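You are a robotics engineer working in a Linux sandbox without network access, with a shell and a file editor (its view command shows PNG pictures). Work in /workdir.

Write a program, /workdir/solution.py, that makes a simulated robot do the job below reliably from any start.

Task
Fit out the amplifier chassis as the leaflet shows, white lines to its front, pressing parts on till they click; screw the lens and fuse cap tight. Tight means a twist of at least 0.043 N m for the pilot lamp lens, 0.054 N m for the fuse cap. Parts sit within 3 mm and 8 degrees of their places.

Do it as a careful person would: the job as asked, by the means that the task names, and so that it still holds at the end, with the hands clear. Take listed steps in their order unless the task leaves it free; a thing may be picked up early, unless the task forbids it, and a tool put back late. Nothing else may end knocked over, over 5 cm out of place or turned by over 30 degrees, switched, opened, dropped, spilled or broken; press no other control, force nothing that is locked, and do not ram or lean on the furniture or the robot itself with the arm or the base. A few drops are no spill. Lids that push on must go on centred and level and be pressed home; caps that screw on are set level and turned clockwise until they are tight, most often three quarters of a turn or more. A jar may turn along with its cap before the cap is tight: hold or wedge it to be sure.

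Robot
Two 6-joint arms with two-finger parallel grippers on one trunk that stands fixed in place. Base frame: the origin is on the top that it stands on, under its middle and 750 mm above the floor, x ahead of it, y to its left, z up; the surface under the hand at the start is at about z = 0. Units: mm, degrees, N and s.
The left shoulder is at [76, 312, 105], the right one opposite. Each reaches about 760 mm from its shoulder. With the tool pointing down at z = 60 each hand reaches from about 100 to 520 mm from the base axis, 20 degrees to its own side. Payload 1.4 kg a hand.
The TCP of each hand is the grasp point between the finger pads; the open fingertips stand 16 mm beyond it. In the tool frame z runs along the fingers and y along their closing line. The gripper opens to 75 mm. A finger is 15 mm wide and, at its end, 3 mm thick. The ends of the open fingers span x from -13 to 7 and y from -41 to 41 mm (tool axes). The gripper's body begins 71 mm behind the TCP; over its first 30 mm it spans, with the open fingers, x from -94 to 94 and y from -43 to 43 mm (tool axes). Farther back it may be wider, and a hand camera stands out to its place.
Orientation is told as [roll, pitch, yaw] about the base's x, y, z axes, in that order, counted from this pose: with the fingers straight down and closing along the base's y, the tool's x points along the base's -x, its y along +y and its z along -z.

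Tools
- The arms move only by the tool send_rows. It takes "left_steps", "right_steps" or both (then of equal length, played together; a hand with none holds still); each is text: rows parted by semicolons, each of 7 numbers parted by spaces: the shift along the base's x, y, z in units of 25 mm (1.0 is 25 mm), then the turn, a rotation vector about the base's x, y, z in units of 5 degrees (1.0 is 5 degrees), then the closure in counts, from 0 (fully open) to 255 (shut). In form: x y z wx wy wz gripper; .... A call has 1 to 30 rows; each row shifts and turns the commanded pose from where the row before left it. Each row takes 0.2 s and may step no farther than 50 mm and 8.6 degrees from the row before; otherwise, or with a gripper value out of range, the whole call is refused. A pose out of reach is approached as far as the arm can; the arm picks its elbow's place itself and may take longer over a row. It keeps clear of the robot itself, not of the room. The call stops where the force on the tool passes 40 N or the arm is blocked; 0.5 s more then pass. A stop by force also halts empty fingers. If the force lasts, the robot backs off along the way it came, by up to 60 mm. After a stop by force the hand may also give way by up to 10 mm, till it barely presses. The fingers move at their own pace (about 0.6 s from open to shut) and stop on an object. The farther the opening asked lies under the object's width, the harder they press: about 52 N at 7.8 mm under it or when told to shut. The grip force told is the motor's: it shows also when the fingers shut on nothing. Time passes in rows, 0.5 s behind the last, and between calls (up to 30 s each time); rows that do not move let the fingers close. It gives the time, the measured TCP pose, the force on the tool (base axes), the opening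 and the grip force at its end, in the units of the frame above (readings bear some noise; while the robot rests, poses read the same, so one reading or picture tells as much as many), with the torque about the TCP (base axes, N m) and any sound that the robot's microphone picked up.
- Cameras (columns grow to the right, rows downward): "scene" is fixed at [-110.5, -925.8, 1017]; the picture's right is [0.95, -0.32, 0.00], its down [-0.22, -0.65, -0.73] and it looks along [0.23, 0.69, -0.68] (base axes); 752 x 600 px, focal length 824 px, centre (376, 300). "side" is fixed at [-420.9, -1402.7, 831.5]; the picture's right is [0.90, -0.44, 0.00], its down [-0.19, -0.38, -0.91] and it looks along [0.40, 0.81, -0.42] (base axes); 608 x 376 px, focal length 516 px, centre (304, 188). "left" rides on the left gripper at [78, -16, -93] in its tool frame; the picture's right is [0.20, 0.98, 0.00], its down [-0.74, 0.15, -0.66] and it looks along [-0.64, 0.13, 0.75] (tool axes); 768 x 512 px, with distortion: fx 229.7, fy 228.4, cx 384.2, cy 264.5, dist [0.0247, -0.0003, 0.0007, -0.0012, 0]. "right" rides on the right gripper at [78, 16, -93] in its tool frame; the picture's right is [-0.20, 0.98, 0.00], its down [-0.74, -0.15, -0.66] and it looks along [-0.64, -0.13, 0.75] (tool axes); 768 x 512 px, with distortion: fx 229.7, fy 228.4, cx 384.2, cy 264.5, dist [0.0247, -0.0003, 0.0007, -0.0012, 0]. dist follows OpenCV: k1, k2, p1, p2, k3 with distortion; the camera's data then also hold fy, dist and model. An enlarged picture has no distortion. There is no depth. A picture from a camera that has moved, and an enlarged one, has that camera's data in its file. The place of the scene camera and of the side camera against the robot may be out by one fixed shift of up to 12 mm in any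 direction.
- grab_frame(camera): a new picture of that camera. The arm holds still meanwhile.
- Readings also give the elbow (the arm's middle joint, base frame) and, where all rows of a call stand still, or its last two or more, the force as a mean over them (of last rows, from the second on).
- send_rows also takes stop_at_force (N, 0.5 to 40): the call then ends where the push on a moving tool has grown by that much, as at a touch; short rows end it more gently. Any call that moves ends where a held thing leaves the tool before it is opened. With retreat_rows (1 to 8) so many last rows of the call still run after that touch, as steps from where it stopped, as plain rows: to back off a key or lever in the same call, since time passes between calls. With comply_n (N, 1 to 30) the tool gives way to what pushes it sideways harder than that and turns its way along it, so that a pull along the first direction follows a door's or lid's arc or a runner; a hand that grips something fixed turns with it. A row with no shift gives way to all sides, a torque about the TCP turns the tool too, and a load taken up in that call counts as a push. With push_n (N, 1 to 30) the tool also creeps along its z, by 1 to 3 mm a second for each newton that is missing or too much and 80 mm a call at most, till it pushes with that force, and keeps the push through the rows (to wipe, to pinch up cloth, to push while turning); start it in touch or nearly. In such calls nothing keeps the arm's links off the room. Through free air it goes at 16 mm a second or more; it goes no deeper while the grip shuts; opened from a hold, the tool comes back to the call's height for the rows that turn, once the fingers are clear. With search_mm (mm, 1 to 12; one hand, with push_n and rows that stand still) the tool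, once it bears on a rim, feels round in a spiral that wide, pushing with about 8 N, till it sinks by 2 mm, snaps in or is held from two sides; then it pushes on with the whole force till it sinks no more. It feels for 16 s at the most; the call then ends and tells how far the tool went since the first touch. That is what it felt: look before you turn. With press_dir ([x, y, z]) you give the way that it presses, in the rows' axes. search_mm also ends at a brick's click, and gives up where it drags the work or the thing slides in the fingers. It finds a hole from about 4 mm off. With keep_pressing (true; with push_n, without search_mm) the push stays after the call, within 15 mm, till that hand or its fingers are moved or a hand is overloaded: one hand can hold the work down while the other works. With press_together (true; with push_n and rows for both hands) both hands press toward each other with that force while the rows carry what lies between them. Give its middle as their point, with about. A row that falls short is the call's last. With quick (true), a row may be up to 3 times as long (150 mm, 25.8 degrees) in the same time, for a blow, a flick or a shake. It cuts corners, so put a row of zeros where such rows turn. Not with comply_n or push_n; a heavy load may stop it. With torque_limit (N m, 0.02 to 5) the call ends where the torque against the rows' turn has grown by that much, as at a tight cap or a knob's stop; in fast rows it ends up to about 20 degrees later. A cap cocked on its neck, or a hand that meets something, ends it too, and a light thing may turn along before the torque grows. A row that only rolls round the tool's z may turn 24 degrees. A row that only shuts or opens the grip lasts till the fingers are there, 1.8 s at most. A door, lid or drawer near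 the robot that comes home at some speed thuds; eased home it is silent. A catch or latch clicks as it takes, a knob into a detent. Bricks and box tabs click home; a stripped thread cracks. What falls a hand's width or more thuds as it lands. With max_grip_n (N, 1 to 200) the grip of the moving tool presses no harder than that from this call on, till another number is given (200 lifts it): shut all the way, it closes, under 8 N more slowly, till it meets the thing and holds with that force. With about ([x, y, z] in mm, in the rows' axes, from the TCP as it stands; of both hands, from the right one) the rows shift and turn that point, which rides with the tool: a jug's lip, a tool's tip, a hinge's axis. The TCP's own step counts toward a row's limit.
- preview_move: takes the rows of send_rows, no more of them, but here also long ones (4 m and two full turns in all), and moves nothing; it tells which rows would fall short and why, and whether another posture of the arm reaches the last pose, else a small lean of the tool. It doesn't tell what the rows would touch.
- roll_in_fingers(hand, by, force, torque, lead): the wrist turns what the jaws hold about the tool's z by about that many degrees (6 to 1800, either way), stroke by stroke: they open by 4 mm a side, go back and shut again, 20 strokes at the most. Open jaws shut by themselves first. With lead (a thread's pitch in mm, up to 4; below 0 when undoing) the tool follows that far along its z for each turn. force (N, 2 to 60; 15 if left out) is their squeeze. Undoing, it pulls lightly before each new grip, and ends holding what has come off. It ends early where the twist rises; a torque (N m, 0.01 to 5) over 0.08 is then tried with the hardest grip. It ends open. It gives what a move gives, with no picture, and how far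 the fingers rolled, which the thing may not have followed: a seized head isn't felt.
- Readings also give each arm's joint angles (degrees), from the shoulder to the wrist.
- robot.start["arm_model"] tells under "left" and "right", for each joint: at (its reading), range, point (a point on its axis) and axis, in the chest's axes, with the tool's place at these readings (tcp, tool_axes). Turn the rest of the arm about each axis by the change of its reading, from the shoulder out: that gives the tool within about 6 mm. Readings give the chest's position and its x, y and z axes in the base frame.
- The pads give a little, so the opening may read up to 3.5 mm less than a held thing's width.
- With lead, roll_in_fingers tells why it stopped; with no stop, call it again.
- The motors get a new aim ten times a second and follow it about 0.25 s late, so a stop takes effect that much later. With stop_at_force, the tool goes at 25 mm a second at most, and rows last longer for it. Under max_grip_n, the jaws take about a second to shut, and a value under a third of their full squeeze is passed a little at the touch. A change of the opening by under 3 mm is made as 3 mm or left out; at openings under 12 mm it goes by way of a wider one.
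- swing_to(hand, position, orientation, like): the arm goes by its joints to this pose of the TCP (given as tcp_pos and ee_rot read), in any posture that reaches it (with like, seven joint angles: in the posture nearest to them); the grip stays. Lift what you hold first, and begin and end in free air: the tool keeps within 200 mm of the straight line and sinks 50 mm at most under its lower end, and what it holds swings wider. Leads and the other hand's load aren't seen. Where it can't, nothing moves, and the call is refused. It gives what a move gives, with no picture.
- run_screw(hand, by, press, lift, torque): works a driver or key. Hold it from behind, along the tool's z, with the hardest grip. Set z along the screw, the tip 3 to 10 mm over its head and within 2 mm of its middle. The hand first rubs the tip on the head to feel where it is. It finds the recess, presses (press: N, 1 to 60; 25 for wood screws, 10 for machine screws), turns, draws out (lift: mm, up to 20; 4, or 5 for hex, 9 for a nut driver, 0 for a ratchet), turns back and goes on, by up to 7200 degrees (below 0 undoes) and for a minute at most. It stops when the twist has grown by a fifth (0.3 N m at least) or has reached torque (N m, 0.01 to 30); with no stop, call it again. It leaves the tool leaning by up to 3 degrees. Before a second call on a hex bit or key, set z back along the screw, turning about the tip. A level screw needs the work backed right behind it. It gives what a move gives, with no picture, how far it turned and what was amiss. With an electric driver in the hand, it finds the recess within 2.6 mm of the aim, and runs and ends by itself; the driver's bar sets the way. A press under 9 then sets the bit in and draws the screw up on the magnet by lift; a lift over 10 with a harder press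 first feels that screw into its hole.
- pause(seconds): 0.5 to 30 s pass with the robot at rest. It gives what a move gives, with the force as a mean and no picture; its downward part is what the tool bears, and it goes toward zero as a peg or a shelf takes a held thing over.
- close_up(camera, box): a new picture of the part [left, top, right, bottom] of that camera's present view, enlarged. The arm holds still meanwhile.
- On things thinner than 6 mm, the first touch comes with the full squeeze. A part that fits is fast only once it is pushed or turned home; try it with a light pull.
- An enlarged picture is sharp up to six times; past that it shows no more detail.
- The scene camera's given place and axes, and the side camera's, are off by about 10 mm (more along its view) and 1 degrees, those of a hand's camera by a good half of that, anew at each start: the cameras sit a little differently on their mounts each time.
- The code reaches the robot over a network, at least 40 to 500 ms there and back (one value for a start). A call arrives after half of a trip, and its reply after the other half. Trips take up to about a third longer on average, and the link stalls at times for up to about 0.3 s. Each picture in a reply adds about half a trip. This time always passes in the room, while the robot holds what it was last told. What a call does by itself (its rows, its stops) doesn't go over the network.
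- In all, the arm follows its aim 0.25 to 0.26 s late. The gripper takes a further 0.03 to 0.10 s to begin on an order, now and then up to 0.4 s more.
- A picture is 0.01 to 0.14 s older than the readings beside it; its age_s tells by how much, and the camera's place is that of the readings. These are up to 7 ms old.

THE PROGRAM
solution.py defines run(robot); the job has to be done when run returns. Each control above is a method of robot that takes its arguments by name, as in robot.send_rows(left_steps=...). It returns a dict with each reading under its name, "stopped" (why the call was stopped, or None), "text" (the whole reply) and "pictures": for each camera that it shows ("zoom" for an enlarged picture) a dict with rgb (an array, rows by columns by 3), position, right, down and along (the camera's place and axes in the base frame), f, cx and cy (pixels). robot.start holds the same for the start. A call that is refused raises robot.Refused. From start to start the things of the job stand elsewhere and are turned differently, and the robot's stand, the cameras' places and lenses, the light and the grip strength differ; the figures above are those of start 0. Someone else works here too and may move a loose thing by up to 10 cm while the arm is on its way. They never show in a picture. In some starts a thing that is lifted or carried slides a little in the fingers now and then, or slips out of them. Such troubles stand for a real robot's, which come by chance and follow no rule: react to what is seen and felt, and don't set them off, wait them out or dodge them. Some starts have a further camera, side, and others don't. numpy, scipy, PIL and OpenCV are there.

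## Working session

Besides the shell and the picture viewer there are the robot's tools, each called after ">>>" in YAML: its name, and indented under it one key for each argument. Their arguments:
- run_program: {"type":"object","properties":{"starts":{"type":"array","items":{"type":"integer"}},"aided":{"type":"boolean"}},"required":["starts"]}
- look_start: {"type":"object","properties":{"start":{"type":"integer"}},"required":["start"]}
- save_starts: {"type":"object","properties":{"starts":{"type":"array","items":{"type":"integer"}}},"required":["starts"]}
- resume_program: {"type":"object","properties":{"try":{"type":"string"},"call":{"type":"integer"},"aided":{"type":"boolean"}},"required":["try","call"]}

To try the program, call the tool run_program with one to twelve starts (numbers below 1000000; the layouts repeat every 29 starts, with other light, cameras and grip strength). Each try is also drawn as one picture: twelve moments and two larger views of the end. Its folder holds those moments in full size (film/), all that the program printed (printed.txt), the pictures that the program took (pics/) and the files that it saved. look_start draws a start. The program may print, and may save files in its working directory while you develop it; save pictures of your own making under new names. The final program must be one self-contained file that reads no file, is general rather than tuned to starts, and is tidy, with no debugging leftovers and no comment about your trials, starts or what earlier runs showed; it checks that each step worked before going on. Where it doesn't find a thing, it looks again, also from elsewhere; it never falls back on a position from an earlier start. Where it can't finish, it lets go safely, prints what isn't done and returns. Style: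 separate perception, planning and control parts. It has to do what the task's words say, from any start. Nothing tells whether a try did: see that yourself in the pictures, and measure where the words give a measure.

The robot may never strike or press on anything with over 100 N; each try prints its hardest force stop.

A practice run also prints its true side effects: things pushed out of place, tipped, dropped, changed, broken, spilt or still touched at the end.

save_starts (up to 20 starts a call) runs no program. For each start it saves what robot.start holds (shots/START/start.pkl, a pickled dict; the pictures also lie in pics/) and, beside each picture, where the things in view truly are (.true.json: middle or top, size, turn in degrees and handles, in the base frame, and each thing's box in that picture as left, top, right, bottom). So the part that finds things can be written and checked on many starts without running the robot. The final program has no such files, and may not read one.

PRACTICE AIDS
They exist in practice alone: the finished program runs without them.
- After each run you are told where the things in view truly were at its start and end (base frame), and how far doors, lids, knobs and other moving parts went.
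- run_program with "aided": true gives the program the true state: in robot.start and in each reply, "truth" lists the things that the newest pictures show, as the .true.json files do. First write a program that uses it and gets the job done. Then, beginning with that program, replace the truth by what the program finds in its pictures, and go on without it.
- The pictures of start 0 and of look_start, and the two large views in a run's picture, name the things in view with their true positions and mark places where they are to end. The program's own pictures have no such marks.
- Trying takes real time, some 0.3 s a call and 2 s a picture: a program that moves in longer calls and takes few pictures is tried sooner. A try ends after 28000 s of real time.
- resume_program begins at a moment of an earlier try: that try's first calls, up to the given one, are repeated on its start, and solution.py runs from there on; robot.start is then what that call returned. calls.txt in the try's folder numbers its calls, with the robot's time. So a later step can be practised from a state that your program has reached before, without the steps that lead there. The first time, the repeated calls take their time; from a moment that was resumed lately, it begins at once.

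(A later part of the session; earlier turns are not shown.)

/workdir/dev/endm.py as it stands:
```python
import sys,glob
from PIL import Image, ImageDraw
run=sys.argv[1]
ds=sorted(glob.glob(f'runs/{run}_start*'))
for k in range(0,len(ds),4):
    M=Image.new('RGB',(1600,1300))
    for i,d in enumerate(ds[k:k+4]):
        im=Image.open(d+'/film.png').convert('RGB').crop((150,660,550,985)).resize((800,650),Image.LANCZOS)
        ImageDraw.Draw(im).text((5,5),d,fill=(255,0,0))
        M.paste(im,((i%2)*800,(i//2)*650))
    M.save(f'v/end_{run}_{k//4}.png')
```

```bash
cd /workdir && python dev/endm.py 043; ls v/end_043*
```

```text
v/end_043_0.png
v/end_043_1.png
v/end_043_2.png
```

View /workdir/v/end_043_0.png

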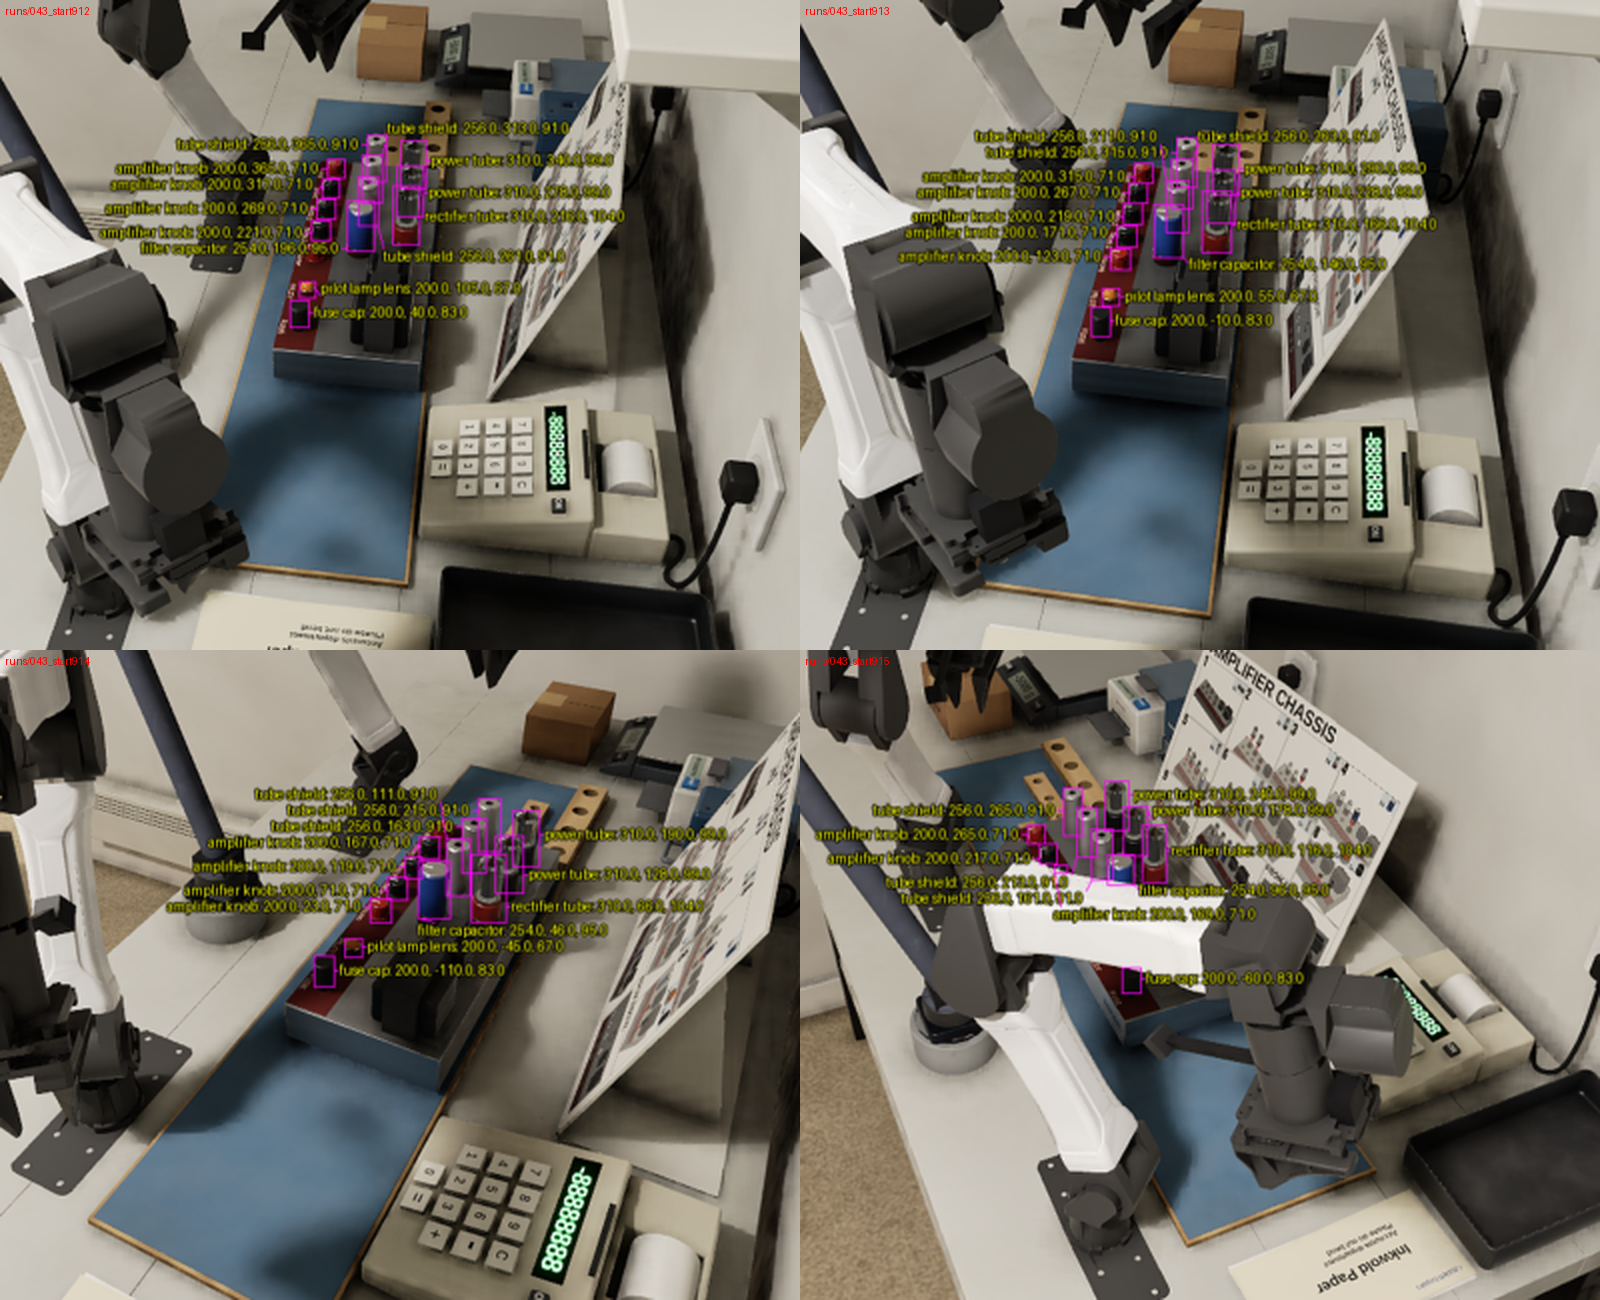

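View /workdir/v/end_043_1.png

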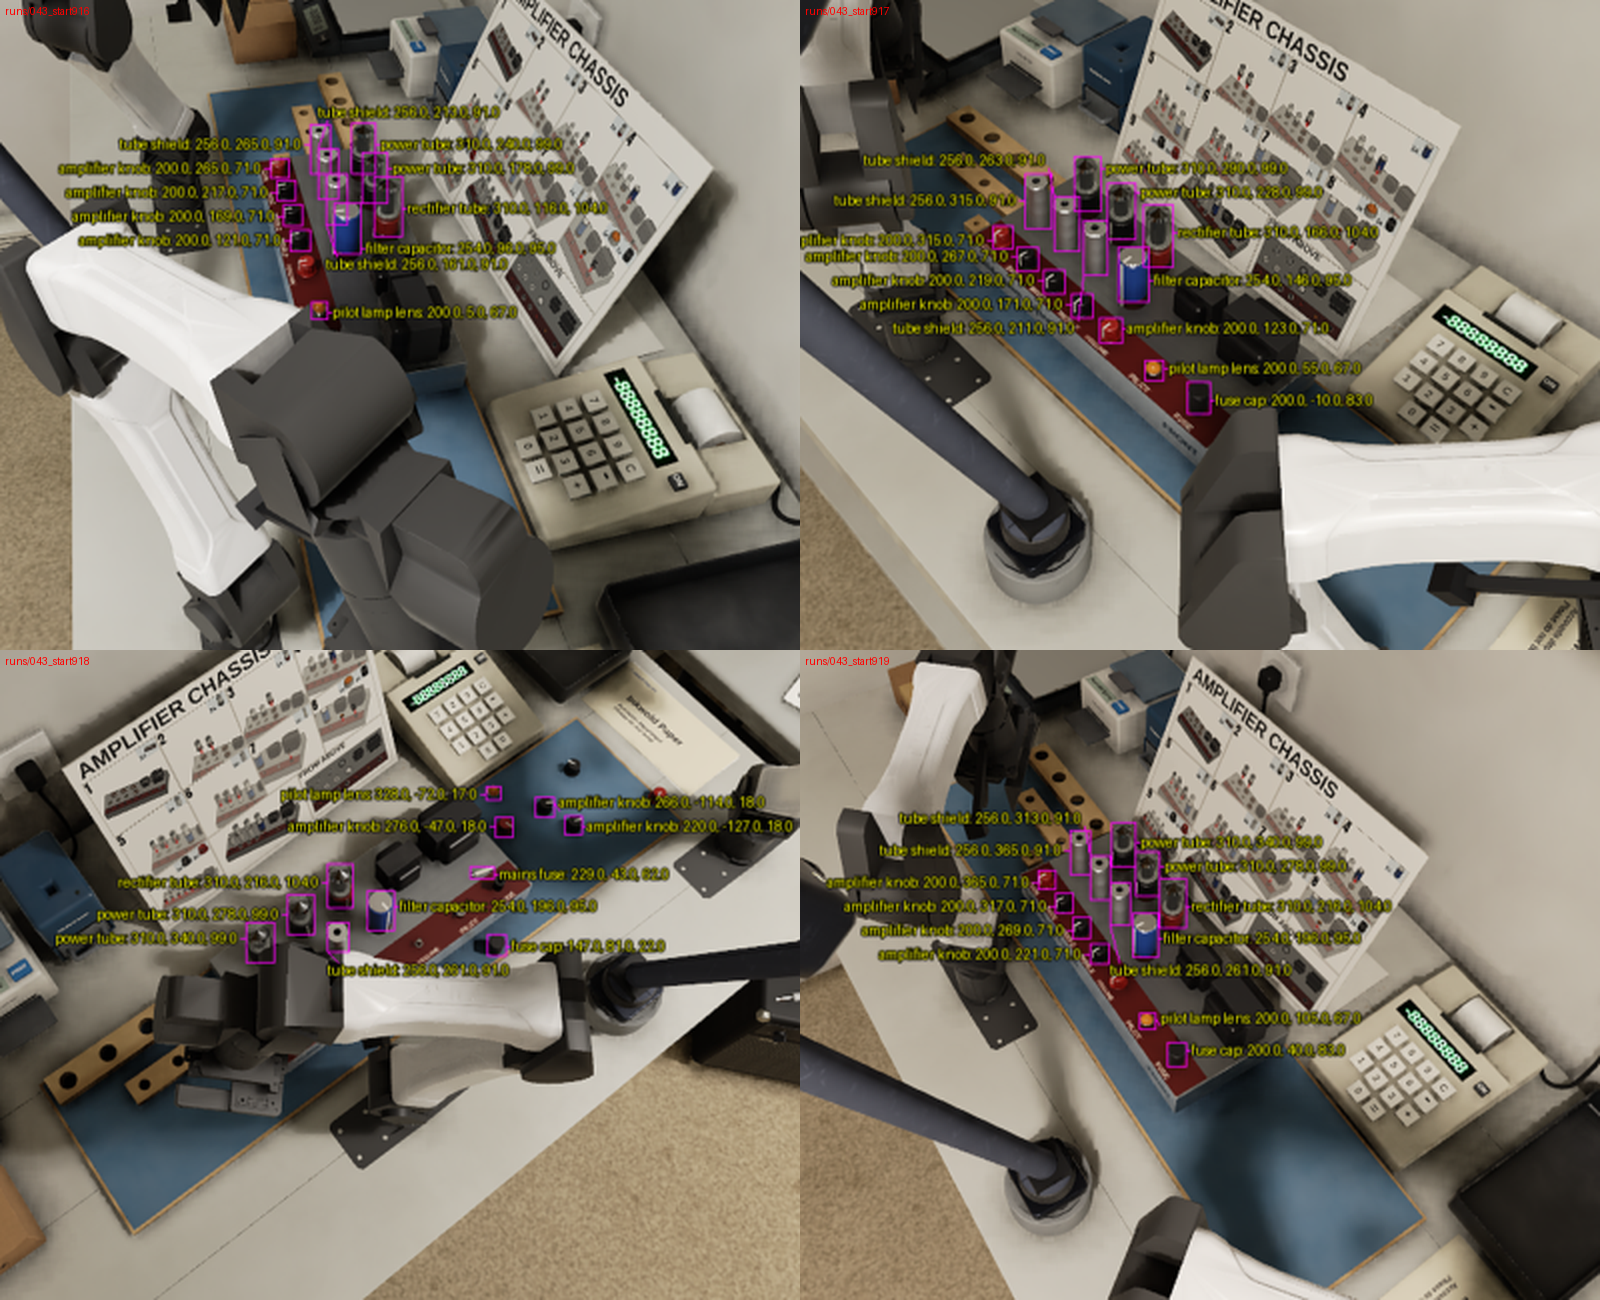

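View /workdir/v/end_043_2.png

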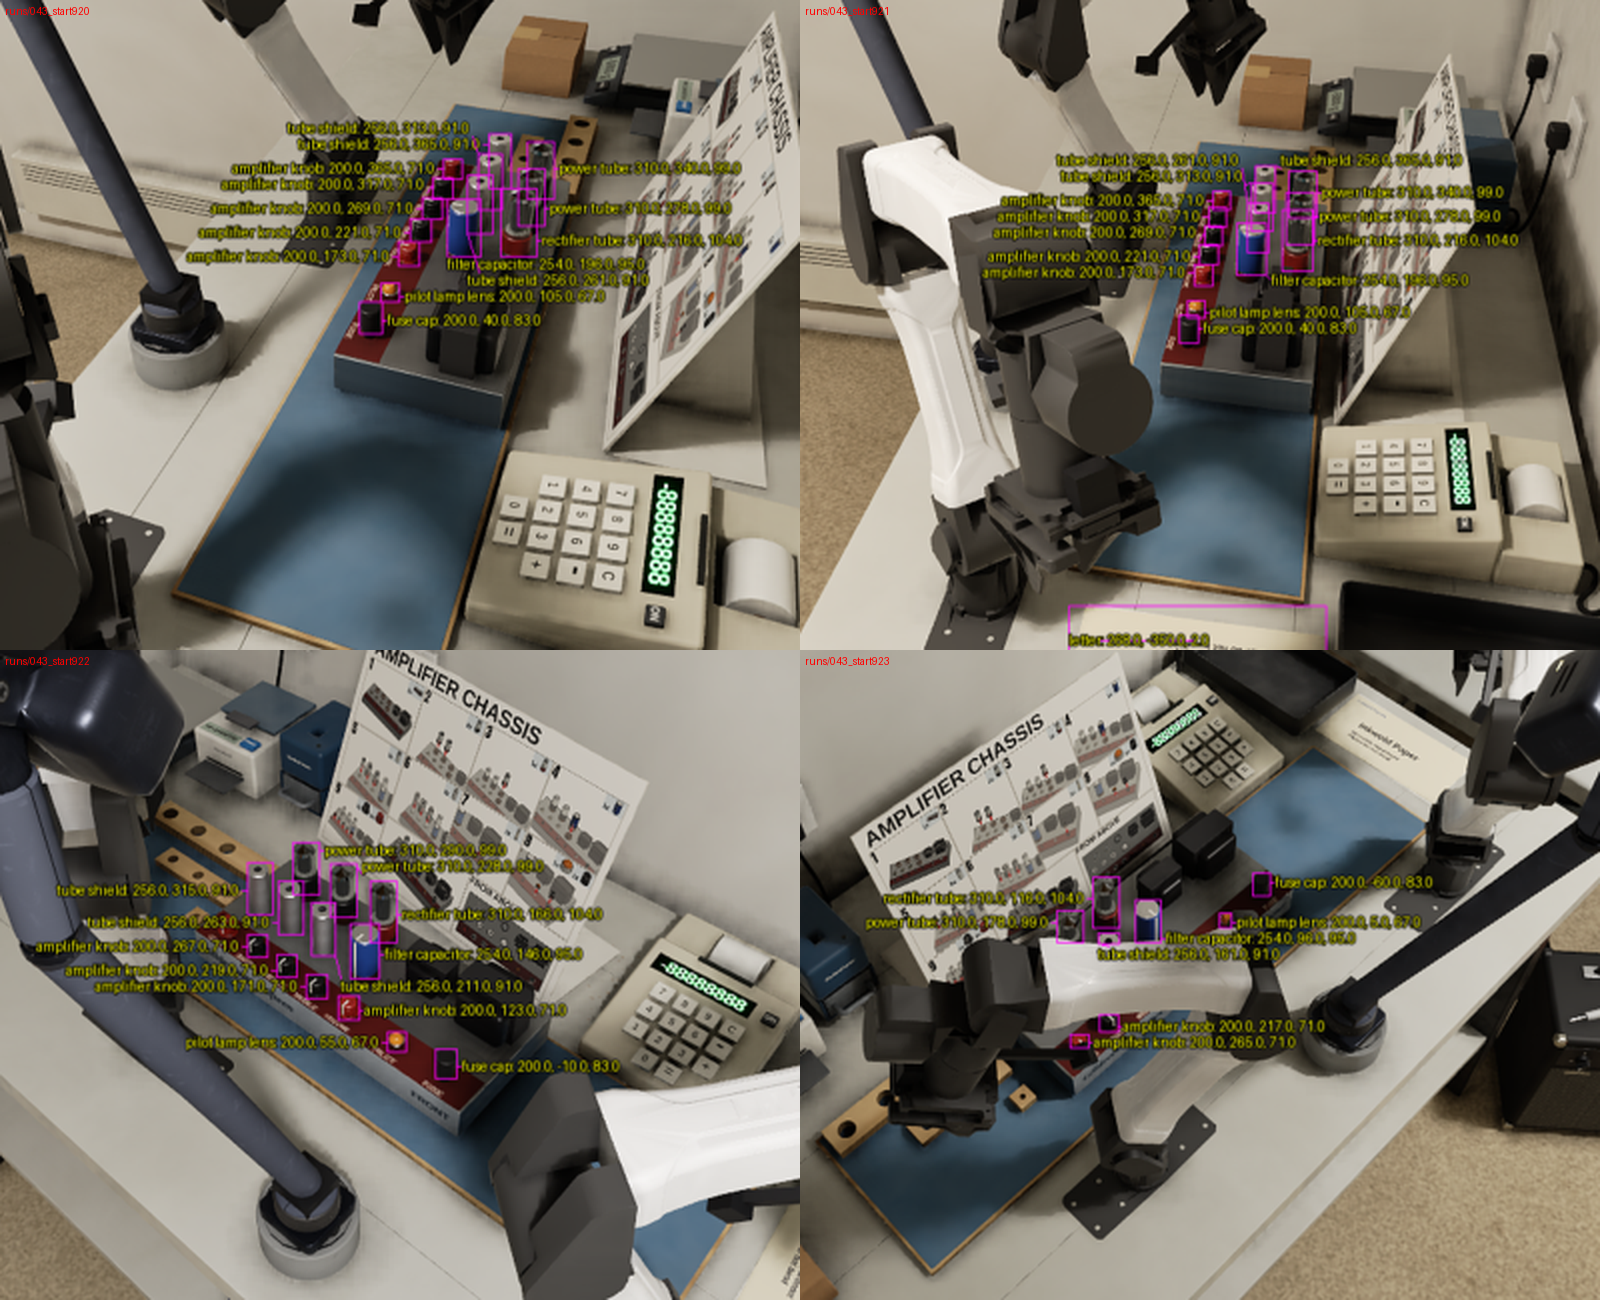

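```bash
cd /workdir && cat src/a3_parts.py src/g_moves.py
```

```text
# ======================================================================================
# The parts. Each is round about its own z, which starts at its foot; its x points to its
# white line, if it has one.
# ======================================================================================


class Kind:
    """outline: (height, radius, material) corners from the middle of the foot round to the middle of the top.

    glass: the clear bulb's ends and radius.
    line: the white line's two ends as (height, radius), how far from its middle it is white and where
    it no longer is, and its contrast.
    bar: the stretch of that line on the top: its height, the radius of its middle, and half the length and
    width within which its edges are sought.
    droop: the slope of its axis as it lies."""

    def __init__(self, name, count, outline, glass=None, line=None, droop=0.0, bar=None):
        self.name, self.count, self.outline, self.glass = name, count, outline, glass
        self.line, self.bar, self.droop = line, bar, droop
        self.length = outline[-1][0]
        self.radius = max([r for _, r, _ in outline] + [glass[2] if glass else 0.0])
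        self.pins = max([(0.0, 0.0)] + [(h, r) for h, r, material in outline if material == "pins"])

    def girth(self, heights):
        """The radius that fingers would meet at these heights."""
        steps = [h + 1e-3 * i for i, (h, _, _) in enumerate(self.outline)]
        radii = np.interp(heights, steps, [r for _, r, _ in self.outline], 0, 0)
        if self.glass:
            radii = np.where((heights > self.glass[0]) & (heights < self.glass[1]), self.glass[2], radii)
        return radii


def octal_tube(name, count, base, top):
    outline = [(0, 9.5, "pins"), (12, 9.5, "pins"), (12, 16, base), (32.5, 16, base), (32.5, 8.5, base),
               (36, 8.5, "anode"), (36, 13.1, "mica"), (37, 13.1, "mica"), (37, 8.5, "mica"), (top - 13.4, 8.5, "anode"),
               (top - 8, 8.5, "glass"), (top - 8, 14.2, "mirror"), (top - 4, 12, "mirror"), (top, 0, "mirror")]
    return Kind(name, count, outline, (32.5, top - 8, 14.2), ((15, 16.2), (28, 16.2), 0.85, 3.0, 1.0), 1.8 / (top - 40.5))


def knob(name, count, colour):
    outline = [(0, 3.3, "hole"), (0, 11.35, colour), (2.5, 11.35, colour), (2.5, 9.25, colour), (16.5, 9.25, colour),
               (18.1, 8.25, colour), (18.1, 0, colour)]
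    return Kind(name, count, outline, line=((18.5, 1), (18.5, 7.6), 0.6, 1.56, 0.7), droop=0.15, bar=(18.5, 4.3, 3.0, 1.8))


POWER = octal_tube("power tube", 2, "black", 76.7)
RECTIFIER = octal_tube("rectifier", 1, "red", 86.2)
CAPACITOR = Kind("capacitor", 1, [(0, 9.5, "pins"), (12, 9.5, "pins"), (12, 16, "black"), (65.4, 16, "blue"),
                                  (65.4, 14.4, "blue"), (67.4, 14.4, "metal"), (67.4, 0, "metal")],
                 line=((18, 16.1), (60.5, 16.1), 0.85, 3.0, 1.3), bar=(67.6, 7.8, 4.0, 3.2))
PREAMP = Kind("preamp tube", 3, [(0, 6, "pins"), (7.5, 6, "pins"), (11.3, 6.2, "glass"), (11.3, 9.1, "mica"), (12.3, 9.1, "mica"),
                                 (12.3, 6.2, "mica"), (42.7, 6.2, "anode"), (48.2, 6.2, "glass"), (48.2, 10.1, "mirror"),
                                 (52.1, 8.7, "mirror"), (54.1, 3, "mirror"), (56.6, 0, "mirror")], (7.5, 48.2, 10.1))
SHIELD = Kind("shield", 3, [(0, 13.1, "black"), (61.5, 13.1, "steel"), (63, 12.9, "metal"),
                            (63, 4.5, "metal"), (63, 0, "hole")])
FUSE = Kind("fuse", 1, [(0, 3.1, "mirror"), (7, 3.1, "mirror"), (25, 3, "cream"), (32, 3.1, "mirror"), (32, 0, "mirror")])
LENS = Kind("pilot lamp lens", 1, [(0, 9.6, "mirror"), (8, 9.6, "mirror"), (8, 7.6, "metal"), (12.2, 6.4, "amber"),
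                                   (15, 4, "amber"), (15, 0, "amber")])
CAP = Kind("fuse cap", 1, [(0, 7, "hole"), (0, 10.3, "black"), (23, 10.3, "black"), (25, 9.3, "black"), (25, 0, "black")])
BLACK_KNOB = knob("black knob", 3, "black")
RED_KNOB = knob("red knob", 2, "red")
KINDS = [POWER, RECTIFIER, CAPACITOR, PREAMP, SHIELD, FUSE, LENS, CAP, BLACK_KNOB, RED_KNOB]


class Part:
    """A part at a pose. line_seen: its x truly points to its white line, rather than to where that is likely."""

    def __init__(self, kind, T, score=0.0):
        self.kind, self.T, self.score = kind, T, score
        self.line_seen, self.line_hidden, self.fitted = False, False, False
        self.history = []  # the poses that it has been taken from
        self.failures = []  # each arm's name and pose that have failed to get it
        self.nudges = []  # from where and which way it has been nudged
        self.likeness, self.doubts = 1.0, 0  # how well it has shown at best, and how often it has not been there
        self.vouched = False  # it has just been found in the same place from two sides

    @property
    def axis(self):
        return self.T[:3, 2]

    @property
    def tilt(self):
        return angle_between(self.axis, EZ)

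    def at(self, height):
        return self.T[:3, 3] + height * self.axis

    @property
    def middle(self):
        return self.at(self.kind.length / 2)

    @property
    def blocked_ways(self):
        return [way for start, way in self.nudges if norm(start - self.middle) < 4]

    def bands(self):
        pins, radius = self.kind.pins
        return [(0.0, pins, radius)] * (pins > 0) + [(pins, self.kind.length, self.kind.radius)]

    def solids(self):
        return [rod(self.at(low), self.at(high), radius) for low, high, radius in self.bands()]

    def balls(self):
        """Balls (x, y, z, radius) that roughly fill the part."""
        balls = []
        for low, high, radius in self.bands():
            r = min(radius, (high - low) / 2)
            rim = [(radius - r) * self.T[:3, :3] @ level(a) for a in range(0, 360, 60 if r < radius else 360)]
            for z in np.linspace(low + 0.7 * r, high - 0.7 * r, math.ceil((high - low) / (1.2 * r))):
                balls += [(*(self.at(z) + out), r) for out in rim]
        return np.array(balls)


def placed(kind, middle, axis, front=EX, score=0.0):
    return Part(kind, pose(frame_on_axis(axis, front), middle - unit(axis) * kind.length / 2), score)


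# ======================================================================================
# The job, in the leaflet's order
# ======================================================================================


class Seat:
    """Where a part goes. The heights are those of the part's foot: clear of everything, on each rim
    that it has to slip past, and home. It is then pressed, screwed (by this lead a turn) or just left."""

    def __init__(self, name, kind, place, clear, rims, home, pressed=False, lead=0.0):
        self.name, self.kind, self.place = name, kind, place * (1, 1, 0)
        self.clear, self.rims, self.home, self.pressed, self.lead = clear, rims, home, pressed, lead

    def pose(self, height):
        """The part's pose at a height, with its white line to the front."""
        return pose(rot(180 * EZ), self.place + height * EZ)


def seats_in_order():
    octal = zip(("first power socket", "second power socket", "rectifier socket", "capacitor socket"),
                (POWER, POWER, RECTIFIER, CAPACITOR), OCTAL_SOCKETS)
    knobs = (RED_KNOB, BLACK_KNOB, BLACK_KNOB, BLACK_KNOB, RED_KNOB)
    return ([Seat(name, kind, place, 73, [73], 61, pressed=True) for name, kind, place in octal]
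            + [Seat(f"preamp socket {i + 1}", PREAMP, p, 67.2, [67.2], 60, pressed=True) for i, p in enumerate(NOVAL_SOCKETS)]
            + [Seat(f"preamp tube {i + 1}", SHIELD, p, 116, [112, 67.2], 59.5, pressed=True) for i, p in enumerate(NOVAL_SOCKETS)]
            + [Seat("fuse holder", FUSE, FUSE_HOLDER, 79, [79], 59),
               Seat("pilot lamp", LENS, PILOT_STUD, 68, [68], 59.5, lead=1.0),
               Seat("fuse holder", CAP, FUSE_HOLDER, 91, [79], 70.5, lead=1.5)]
            + [Seat(f"shaft {i + 1}", kind, p, 72, [72], 61, pressed=True) for i, (kind, p) in enumerate(zip(knobs, SHAFTS))])


# ======================================================================================
# Planning: the next move for a part. It goes to its seat if one hold suits both ends. Else it
# is stood upright where a hand can take it from above, or first laid down where that can be done.
# All costs are in the same units, of which one more move costs MOVE.
# ======================================================================================

MOVE = 12.0
ROLL = 9.0  # how far a part may roll when it is laid down
PROMISING = 10.0  # the cost up to which a nudge is better than a cramped grip
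SPINS = np.arange(0, 360, 15)
TURNS = np.array([pose(rot(EZ * angle)) for angle in SPINS])
SUMS = (np.arange(len(SPINS))[:, None] + np.arange(len(SPINS))) % len(SPINS)


def grips_at(spin, lean, height, deep, aside):
    """Poses of the tool in a part's frame: it leans from the part's axis, and the axis at this
    height passes so deep beyond the TCP and so far aside from it."""
    grips = np.tile(np.eye(4), (len(spin), 1, 1))
    grips[:, :3, :3] = Rotation.from_euler("ZY", np.column_stack([spin, lean]), degrees=True).as_matrix() @ TOOL_DOWN
    grips[:, :3, 3] = np.outer(height, EZ) + np.einsum("nij,nj->ni", grips[:, :3, :3], np.column_stack([1 + 0 * deep, aside, -deep]))
    return grips


def end_grips_at(spin, lean, height, deep, aside):
    """Like grips_at, but the fingers close along the axis, one way round or the other by the sign of lean."""
    grips = np.tile(np.eye(4), (len(spin), 1, 1))
    grips[:, :3, :3] = Rotation.from_euler("ZX", np.column_stack([spin, np.where(lean > 0, 90, -90)]), degrees=True).as_matrix()
    grips[:, :3, 3] = np.outer(height, EZ) + np.einsum("nij,nj->ni", grips[:, :3, :3], np.column_stack([1 + aside, 0 * deep, -deep]))
    return grips


def on_fingertips(lean, facing, place):
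    """Poses of the tool, leaning about x and y and facing round z, with the lowest point of its closed fingertips at a place."""
    tools = np.tile(np.eye(4), (len(place), 1, 1))
    turns = Rotation.from_rotvec(lean @ [EX, EY], degrees=True) * Rotation.from_rotvec(np.outer(facing, EZ), degrees=True)
    tools[:, :3, :3] = turns.as_matrix() @ TOOL_DOWN
    tips = np.array([(x, y, 16.0) for x in (-8, 7) for y in (-3, 3)]) @ tools[:, :3, :3].transpose(0, 2, 1)
    low = np.exp(-2 * (tips[..., 2:] - tips[..., 2:].min(1, keepdims=True)))
    tools[:, :3, 3] = place - (tips * low).sum(1) / low.sum(1)
    return tools


class Holds:
    """Ways to hold a kind of part, short of a turn round its axis.

    For each: the tool's pose in the part's frame, how far it leans from the axis, the gap, the width
    that the fingers have to pass, and a cost, which is infinite if the pads would not bear."""

    def __init__(self, kind, grips):
        heights = np.arange(0.25, kind.length, 0.5)
        x, _, z = np.einsum("nji,nhj->inh", grips[:, :3, :3], np.outer(heights, EZ) - grips[:, None, :3, 3])
        radii, nearby = (kind.girth(heights) * ((z < 16 + spare) & (x < 7 + spare) & (x > finger_edge(z) - spare)) for spare in (0, 4.0))
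        touched = (radii > radii.max(1, keepdims=True) - 0.5) & (radii > 0)
        count = np.maximum(touched.sum(1), 1)
        deep = np.where(touched, z, 16).min(1)
        endwise = np.abs(grips[:, 2, 1]) > 0.7
        self.grips, self.gaps = grips, np.where(endwise, kind.length, 2 * radii.max(1))
        self.widths = np.where(endwise, kind.length, 2 * kind.radius)
        self.leans = np.round(np.degrees(np.arccos(np.clip(-grips[:, 2, 2], -1, 1))))
        self.costs = 60 / np.minimum(count, 50) + 5 * (self.gaps < 1.4 * kind.radius) + 4 * (2 * nearby.max(1) > self.gaps + 1)
        self.costs += (self.leans > 30) * (np.abs(touched @ heights / count - kind.length / 2) / 25 + 0.15 * np.maximum(deep - 6, 0))
        self.costs[(count < 8) | (z.min(1) < -48) | (deep > 13.2) | (np.where(touched, z, -99).max(1) < 4)] = np.inf
        self.costs[endwise] = 20 / np.maximum(np.min([7 - x, x - finger_edge(z), 16 - z], 0)[endwise, 0], 0.1)


@functools.lru_cache(maxsize=None)
def usual_grips(kind):
    rows = []
    for lean in [0] + [sign * lean for lean in (12, 25, 40, 50, 57, 66, 78, 90, 105, 120, 135) for sign in (1, -1)]:
        step = 7.0 if kind.length > 35 else 3.0 if abs(lean) > 30 else 1.5
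        rows += [(0, lean, height, deep, 0) for height in np.arange(kind.length - 2, 2, -step) for deep in (11, 6.5)[:1 + (abs(lean) > 30)]]
    grips = grips_at(*np.array(rows).T)
    return grips[np.isfinite(Holds(kind, grips).costs)]


def way_back(kind, grip):
    """How far the tool has to draw back from a grip for its fingertips to be well off the part."""
    if angle_between(grip[:3, 2], -EZ) > 30:
        return 38.0
    return kind.length - grip[2, 3] + 16 + 8


class Move:
    """An arm takes a part with the tool at grip, in the part's frame, and brings it to the pose place.

    With a stroke, the closed fingertips only nudge the part, by going through these shifts."""

    def __init__(self, cost, arm=None, part=None, grip=None, gap=0.0, opening=0.0, place=None, stroke=None):
        self.cost, self.arm, self.part, self.grip, self.stroke = cost, arm, part, grip, stroke
        self.gap, self.opening, self.place, self.seated = gap, opening, place, False

    def tool_at_end(self, held):
        """The tool's pose that brings the part to its place, if the part has the pose held in the tool frame."""
        R = self.place[:3, :3]
        if not (self.seated and self.part.kind.line):
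            comes = (self.place @ self.grip @ held)[:3, :3]
            R = align(comes[:, 2], R[:, 2]) @ comes
        return pose(R, self.place[:3, 3]) @ inv(held)


def cheapest(moves):
    return min(moves, key=lambda move: move.cost, default=Move(np.inf))


class Planner:
    """Plans for one part and its seat. rooms holds what each arm has to keep clear of.

    whim spreads the costs at random, so that a move that has failed need not be chosen again."""

    def __init__(self, rooms, ground, part, seat, whim, spare=12.0):
        self.rooms, self.ground, self.part, self.seat, self.kind = rooms, ground, part, seat, part.kind
        self.spare, self.whim = spare, whim
        self.holds, self.takes = Holds(part.kind, usual_grips(part.kind)), {}
        straight = np.flatnonzero(self.holds.leans <= (0 if seat.lead else 12 if seat.pressed else 25 if part.tilt < 30 else 66))
        self.fits = {arm: self._fits(arm, straight) for arm in rooms}
        self.least_fit = min(fit.min(initial=3 * MOVE) for _, fit in self.fits.values())

    def room_for_hand(self, arm, tools, width):
        """For poses of the open hand: how far the joints keep from their limits, and the hand from the room."""
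        joints, room = arm.model.rough_joints(tools), self.rooms[arm]
        margin = arm.kinematics.margin(joints)
        groups = hand_groups(round(width + self.spare * (width > 0)), round(width - 1), arm.kinematics.sign_of_side)
        clear = np.full(margin.shape, -99.0)
        clear[margin > 0] = room.least_distance(tools[margin > 0], groups, 6.0)
< truncated lines 275-353 >
...00 if endwise else 12000, 5))
            for step in range(7):
                grips = grips_for(*guesses.T)
                tools = self.part.T @ grips
                margin, clear = self.room_for_hand(arm, tools, width)
                back = np.minimum(*self.room_for_hand(arm, tools @ pose(p=-30 * EZ), width)) if step else margin
                costs = -3 * np.minimum(np.minimum(clear, margin - 6), back - 3) + self._misgivings(arm, tools)
                costs += Holds(self.kind, grips).costs if step else 0
                best = np.argsort(costs)[:40 if step else 150]
                found = [(arm, grips[i], costs[i] + 18) for i in best[:6] if clear[i] > -0.5 and min(margin[i], back[i]) > 0]
                spread = RANDOM.normal(size=(500, 5)) * (8, 8, 4, 1.5, 1.5) * 0.7 ** step
                guesses = np.concatenate([guesses[best], np.clip(guesses[RANDOM.choice(best, 500)] + spread, low, high)])
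            offers += found
        return self.take_only_by(offers)

    def _move(self, arm, chosen, table, T, future):
        """The best move to the pose T, or to a turn of it, with the future costs of each turn."""
        if not len(chosen):
            return Move(np.inf)
        total = self._takes(arm)[chosen, :, None] + table[:, SUMS] + future
        row, spin, turn = np.unravel_index(total.argmin(), total.shape)
        hold = chosen[row]
        return Move(total.min(), arm, self.part, TURNS[spin] @ self.holds.grips[hold], self.holds.gaps[hold],
                    self.holds.widths[hold] + self.spare, T @ TURNS[turn])

    def _best_takes(self, arm, count):
        """The cheapest holds on the part where it is, of as many different leans as may be."""
        costs, leans = self._takes(arm).min(1), self.holds.leans
        rank = costs + 0.5 * np.sum((leans == leans[:, None]) & (costs < costs[:, None]), 1)
        best = np.argsort(rank)[:count]
        return best[np.isfinite(costs[best])]

    def to_seat(self):
        if self.part.line_hidden:
            return Move(np.inf)
        turns = np.where(SPINS == 0, 0.0, np.inf if self.kind.line else 0.0)
        move = cheapest(self._move(arm, *self.fits[arm], self.seat.pose(self.seat.home), turns) for arm in self.rooms)
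        move.seated = True
        return move

    def _onward(self, spot):
        """For the part upright at a spot, at each turn: the cost of getting it to its seat from there."""
        costs = np.full(len(SPINS), self.least_fit + 2 * MOVE + norm(spot - self.seat.place) / 25)
        for arm, (chosen, fit) in self.fits.items():
            if len(chosen):
                table = self._table(arm, pose(p=spot), chosen)
                costs = np.minimum(costs, (fit[:, :, None] + table[:, SUMS]).min((0, 1)))
        if not self.kind.line:
            return np.full(len(SPINS), MOVE + costs.min())
        return MOVE + ndimage.gaussian_filter1d(costs, 1 if self.part.line_seen else 2.5, mode="wrap")

    def _spots(self, arm, size, count, along=0 * EX):
        """Free, flat places of this radius in an arm's reach, drawn out both ways along a vector.

        The best come first, each with a cost."""
        spots = np.stack(np.meshgrid(np.arange(-170, 131, 15.0), np.arange(-500, 521, 15.0), [0.0]), -1).reshape(-1, 3)
        spots[:, 2] = self.ground.under(spots)
        ends = [0 * along, along, -along] if along.any() else [along]
        around = self.ground.under(spots[:, None] + np.array([end + (size + 4) * level(a) for end in ends for a in range(0, 360, 30)]))
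        spots = spots[np.all(around == spots[:, 2:], 1) & np.isin(spots[:, 2], (0, MAT_TOP, CHASSIS_TOP))]
        out = np.linalg.norm(spots - arm.foot, axis=1)
        spots = spots[(out > 150) & (out < 480)]
        room = self.rooms[arm]
        beside = np.array([s.T[2, 3] + s.half[2] for s in room.solids]) > spots[:, 2:] + 1
        free = np.min([np.where(beside, room.distances(spots + end + 12 * EZ), np.inf).min(1) for end in ends], 0) - size
        costs = 0.05 * np.maximum(35 - free, 0) + 1.2 * (spots[:, 2] == 0) + 4 * (spots[:, 2] == CHASSIS_TOP)
        costs += np.linalg.norm(spots - self.part.middle, axis=1) / 250 + np.linalg.norm(spots - self.seat.place, axis=1) / 400
        picked = []
        for i in np.argsort(costs)[free[np.argsort(costs)] > 9]:
            if len(picked) < count and all(norm(spots[i] - spot) > 40 for spot, _ in picked):
                picked.append((spots[i], costs[i]))
        return picked

    def upright(self):
        best = Move(np.inf)
        for arm in self.rooms:
            chosen = self._best_takes(arm, 28)
            least = self._takes(arm).min() + MOVE + self.least_fit
            for spot, cost in self._spots(arm, self.kind.radius, 50) if len(chosen) else []:
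                if np.isfinite(best.cost) and cost + least > best.cost - 0.8:
                    break
                table = self._table(arm, pose(p=spot), chosen)
                if np.isfinite(table).any():
                    best = cheapest([best, self._move(arm, chosen, table, pose(p=spot), self._onward(spot) + cost)])
        return best

    def _raisings(self, arm):
        """The holds with which an arm can best stand the part up, and the costs of that."""
        holds = self.holds
        leaning = np.flatnonzero((holds.leans >= 50) & (holds.leans <= 57))
        leaning = leaning[np.argsort(holds.costs[leaning])][:24]
        costs = [self._table(arm, pose(p=spot), leaning).min(1) + cost for spot, cost in self._spots(arm, self.kind.radius, 20)]
        costs = np.min(costs, 0, initial=2 * MOVE) + holds.costs[leaning]
        best = np.argsort(costs)[:8]
        return leaning[best], costs[best]

    def laid_down(self):
        """The best move that leaves the part lying in a new way, so that an arm can stand it up even if it rolls."""
        kind, best = self.kind, Move(np.inf)
        raisings = {arm: self._raisings(arm) for arm in self.rooms}
        for arm, angle in itertools.product(self.rooms, range(0, 360, 30)):
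            chosen, along = self._best_takes(arm, 12), level(angle) * (kind.length - kind.radius) / 2
            for spot, cost in self._spots(arm, kind.radius + ROLL / 2, 12, along) if len(chosen) else []:
                axis = unit(level(angle) - kind.droop * EZ)
                T = placed(kind, spot - self.ground.gap(kind, spot[None], axis[None])[0] * EZ, axis, EZ).T
                if any(pose_gap(T, was)[0] < 30 and angle_between(along, was[:3, 2]) < 25 for was in self.part.history + [self.part.T]):
                    continue
                move = self._move(arm, chosen, self._table(arm, T, chosen), T, 2.5 * MOVE + cost)
                if move.cost < best.cost - 2:
                    rolled = [shifted(T, aside * level(angle + 90)) for aside in (-ROLL, ROLL)]
                    move.cost += min([2 * MOVE] + [max((self._table(raiser, at, holds).min(1) + costs).min() for at in rolled)
                                                   for raiser, (holds, costs) in raisings.items()])
                    best = cheapest([best, move])
        return best

    def _room_to_grip(self, T):
        """How well the open hand keeps clear in the clearest few of the usual holds on the part at a pose."""
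        tools = T @ TURNS @ self.holds.grips[:, None]
        found = [self.room_for_hand(arm, tools, 2 * self.kind.radius) for arm in self.rooms]
        return np.sort([np.minimum(margin - 8, clear) for margin, clear in found], None)[-12:].mean()

    def _way_to_room(self, way):
        """How far the lying part had best go along a way, and a cost, which is under zero if a hand can get at it there."""
        part, room = self.part, next(iter(self.rooms.values()))
        beside = np.array([s.T[2, 3] + s.half[2] for s in room.solids]) > part.middle[2] - self.kind.radius / 2
        balls, shifts, options = part.balls(), (0, 5, 10, 17, 25, 35, 46), [(np.inf, 0)]
        gaps = [(room.distances(balls[:, :3] + far * way)[:, beside] - balls[:, 3:]).min(0) for far in shifts]
        for far, gap in zip(shifts[1:], gaps[1:]):
            if np.any(gap < np.minimum(gaps[0], 0) - 1.5) or options[-1][0] < -9:
                break
            fall = max(self.ground.gap(self.kind, part.middle[None] + far * way, part.axis[None])[0], 0)
            again = any(norm(part.middle + far * way - start) < 6 for start, _ in part.nudges)
            options.append((far / 8 + 15 * again - 5 * min(self._room_to_grip(shifted(part.T, far * way - fall * EZ)), 3.5), far))
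        return min(options)

    def _strokes(self, way, far):
        """Strokes along a way, over the lying part or from behind it.

        For each: where it starts, how far it bears down, how far it is to go in touch with the part,
        how much of that the part follows, and a cost."""
        part, length = self.part, self.kind.length
        lengthwise, low = abs(way @ part.axis) > 0.7, -0.4 * self.kind.radius * EZ
        if lengthwise:
            yield part.middle - (length / 2 + 10) * way + low, 0.0, far + 2, 1.0, 2.0
        for share in (0.08, 0.3, 0.55, 0.8, 0.9):
            at, radius, aside = part.at(share * length), float(self.kind.girth(share * length)), abs(share - 0.55)
            if radius > 0.7 * self.kind.radius and lengthwise:
                yield at + radius * EZ, 4.5, far + 8, 0.75, 5 + 12 * aside
            elif radius > 0.7 * self.kind.radius:
                yield at + radius * EZ, 4.5, min(2 * far, 1.2 * radius + 4) + 8, 0.4, 12 * aside
            if not lengthwise:
                yield at - (radius + 10) * way + low, 0.0, far + 2, 1 - aside, 3 + 12 * aside

    def _try_strokes(self, arm, tools, reaches, way, bear):
        """For strokes from these poses: their strain, by how much they lack room, and how far they go in touch."""
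        def ahead(far):
            poses = tools.copy()
            poses[:, :3, 3] += np.outer(far, way)
            return poses

        body, fingers = Room(self.part.solids()), hand_groups(0, 0, arm.kinematics.sign_of_side)
        stations = (tools @ pose(p=-38 * EZ), tools, ahead(reaches / 2), ahead(reaches))
        margin, clear = np.min([self.room_for_hand(arm, poses, 0) for poses in stations], 0)
        apart = body.least_distance(tools, fingers, 25.0)
        strain, spare = self._strain_of(arm, tools, margin, np.maximum(clear, 1.5)), np.minimum(margin - 5, clear + 0.5)
        if bear:
            return strain, np.maximum(-np.minimum(spare, apart + 5), 0), reaches
        sunk = -body.least_distance(ahead(apart + 5), fingers, 25.0)
        lack = np.maximum(-np.min([spare, apart - 1.5, sunk - 3.3], 0), 0)
        return strain + 0.1 * np.maximum(7 - apart, 0), lack, reaches - apart - 5 + sunk

    def _nudge(self, arm, way, start, bear, wanted, follows):
        """The best way for an arm to make a stroke, or as much of it as there is room for.

        A guess holds the tool's lean and heading, where the stroke starts and how far along the way it ends."""
        scatter = vec(12, 12, 20, *[4 * (bear == 0)] * 3, wanted / 2)
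        guesses = RANDOM.uniform(vec(-50, -50, -180, *start, 0), vec(50, 50, 180, *start, 12), (1000, 7))
        for step in range(25):
            tools, offsets = on_fingertips(guesses[:, :2], guesses[:, 2], guesses[:, 3:6]), guesses[:, 3:6] - start
            reaches = guesses[:, 6] - offsets @ way
            strain, lack, touch = self._try_strokes(arm, tools, reaches, way, bear)
            costs = 1.5 * strain + 20 * np.abs(1 - touch / wanted) + 0.02 * np.sum(np.cross(offsets, way) ** 2, 1)
            costs += self._misgivings(arm, tools) + self.whim * RANDOM.random(len(tools))
            best = np.argsort(costs + (3 + 4 * lack) * lack + 2 * np.clip(8 - touch, 0, None))[:30]
            found = [i for i in best if lack[i] < 0.3 and follows * touch[i] > 4]
            if lack.min() > max(8 - step, 1) or found and costs[found[0]] < 3 + step / 2:
                break
            jolts = RANDOM.normal(size=(400, 7)) * scatter * RANDOM.uniform(0.05, 1, (400, 1)) * (RANDOM.random((400, 7)) < 0.6)
            guesses = np.concatenate([guesses[best], guesses[RANDOM.choice(best, 400)] + jolts])
        if not found:
            return Move(np.inf)
        i, down, end = found[0], -bear * EZ, (reaches[found[0]] + 3) * way
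        stroke = [3 * EZ, down, down, down, end + down, end + down, end + 10 * EZ] if bear else [0 * EZ, end, end, end, 0 * EZ]
        return Move(costs[i], arm, self.part, inv(self.part.T) @ tools[i], place=shifted(self.part.T, follows * touch[i] * way), stroke=stroke)

    def _frees(self, move):
        """Whether a hand can at least just get at the part where a move leaves it."""
        planner = Planner(self.rooms, self.ground, Part(self.kind, move.place), self.seat, 0.0).reach_in(False)
        return any(np.isfinite(table).any() for table in planner.takes.values())

    def _nudges(self, limit):
        """For each way that a lying part may go, the best stroke of the closed fingertips, if it costs less than a limit."""
        part = self.part
        for angle in (90, -90, 0, 180) if part.tilt > 70 and len(part.nudges) < 10 else ():
            way, best = level(heading(part.axis) + angle), Move(limit)
            future, far = self._way_to_room(way)
            future += sum(6 + 8 * (way @ blocked > 0.8) for blocked in part.blocked_ways)
            for (*stroke, cost), arm in itertools.product(sorted(self._strokes(way, far), key=lambda s: s[-1]), self.rooms):
                if future + cost + 3 < best.cost:
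                    move = self._nudge(arm, way, *stroke)
                    move.cost += future + cost
                    best = cheapest([best, move])
            if best.arm:
                yield best

    def nudged_free(self):
        """The best nudge toward where a hand can well get at the part."""
        return cheapest(self._nudges(PROMISING))

    def nudged_anyhow(self):
        """The best nudge that is left: if may be to where a hand can just get at the part, else one that does no harm.

        A cramped stroke is easily overlooked, so it is sought more than once."""
        room, moves, harmless = self._room_to_grip(self.part.T), [], []
        for _ in range(4):
            found = list(self._nudges(np.inf))
            freeing = [move for move in found if self._frees(move)]
            if freeing or not found:
                return cheapest(freeing or harmless or moves)
            moves += found
            harmless += [move for move in found if self._room_to_grip(move.place) > room - 0.1]
        return cheapest(harmless or moves)


def next_move(planners, steps=(Planner.to_seat, Planner.upright, Planner.laid_down)):
    """The best move of the first sort that any of these planners finds."""
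    for step in steps:
        move = cheapest(step(planner) for planner in planners)
        if np.isfinite(move.cost):
            return move
    return None
```

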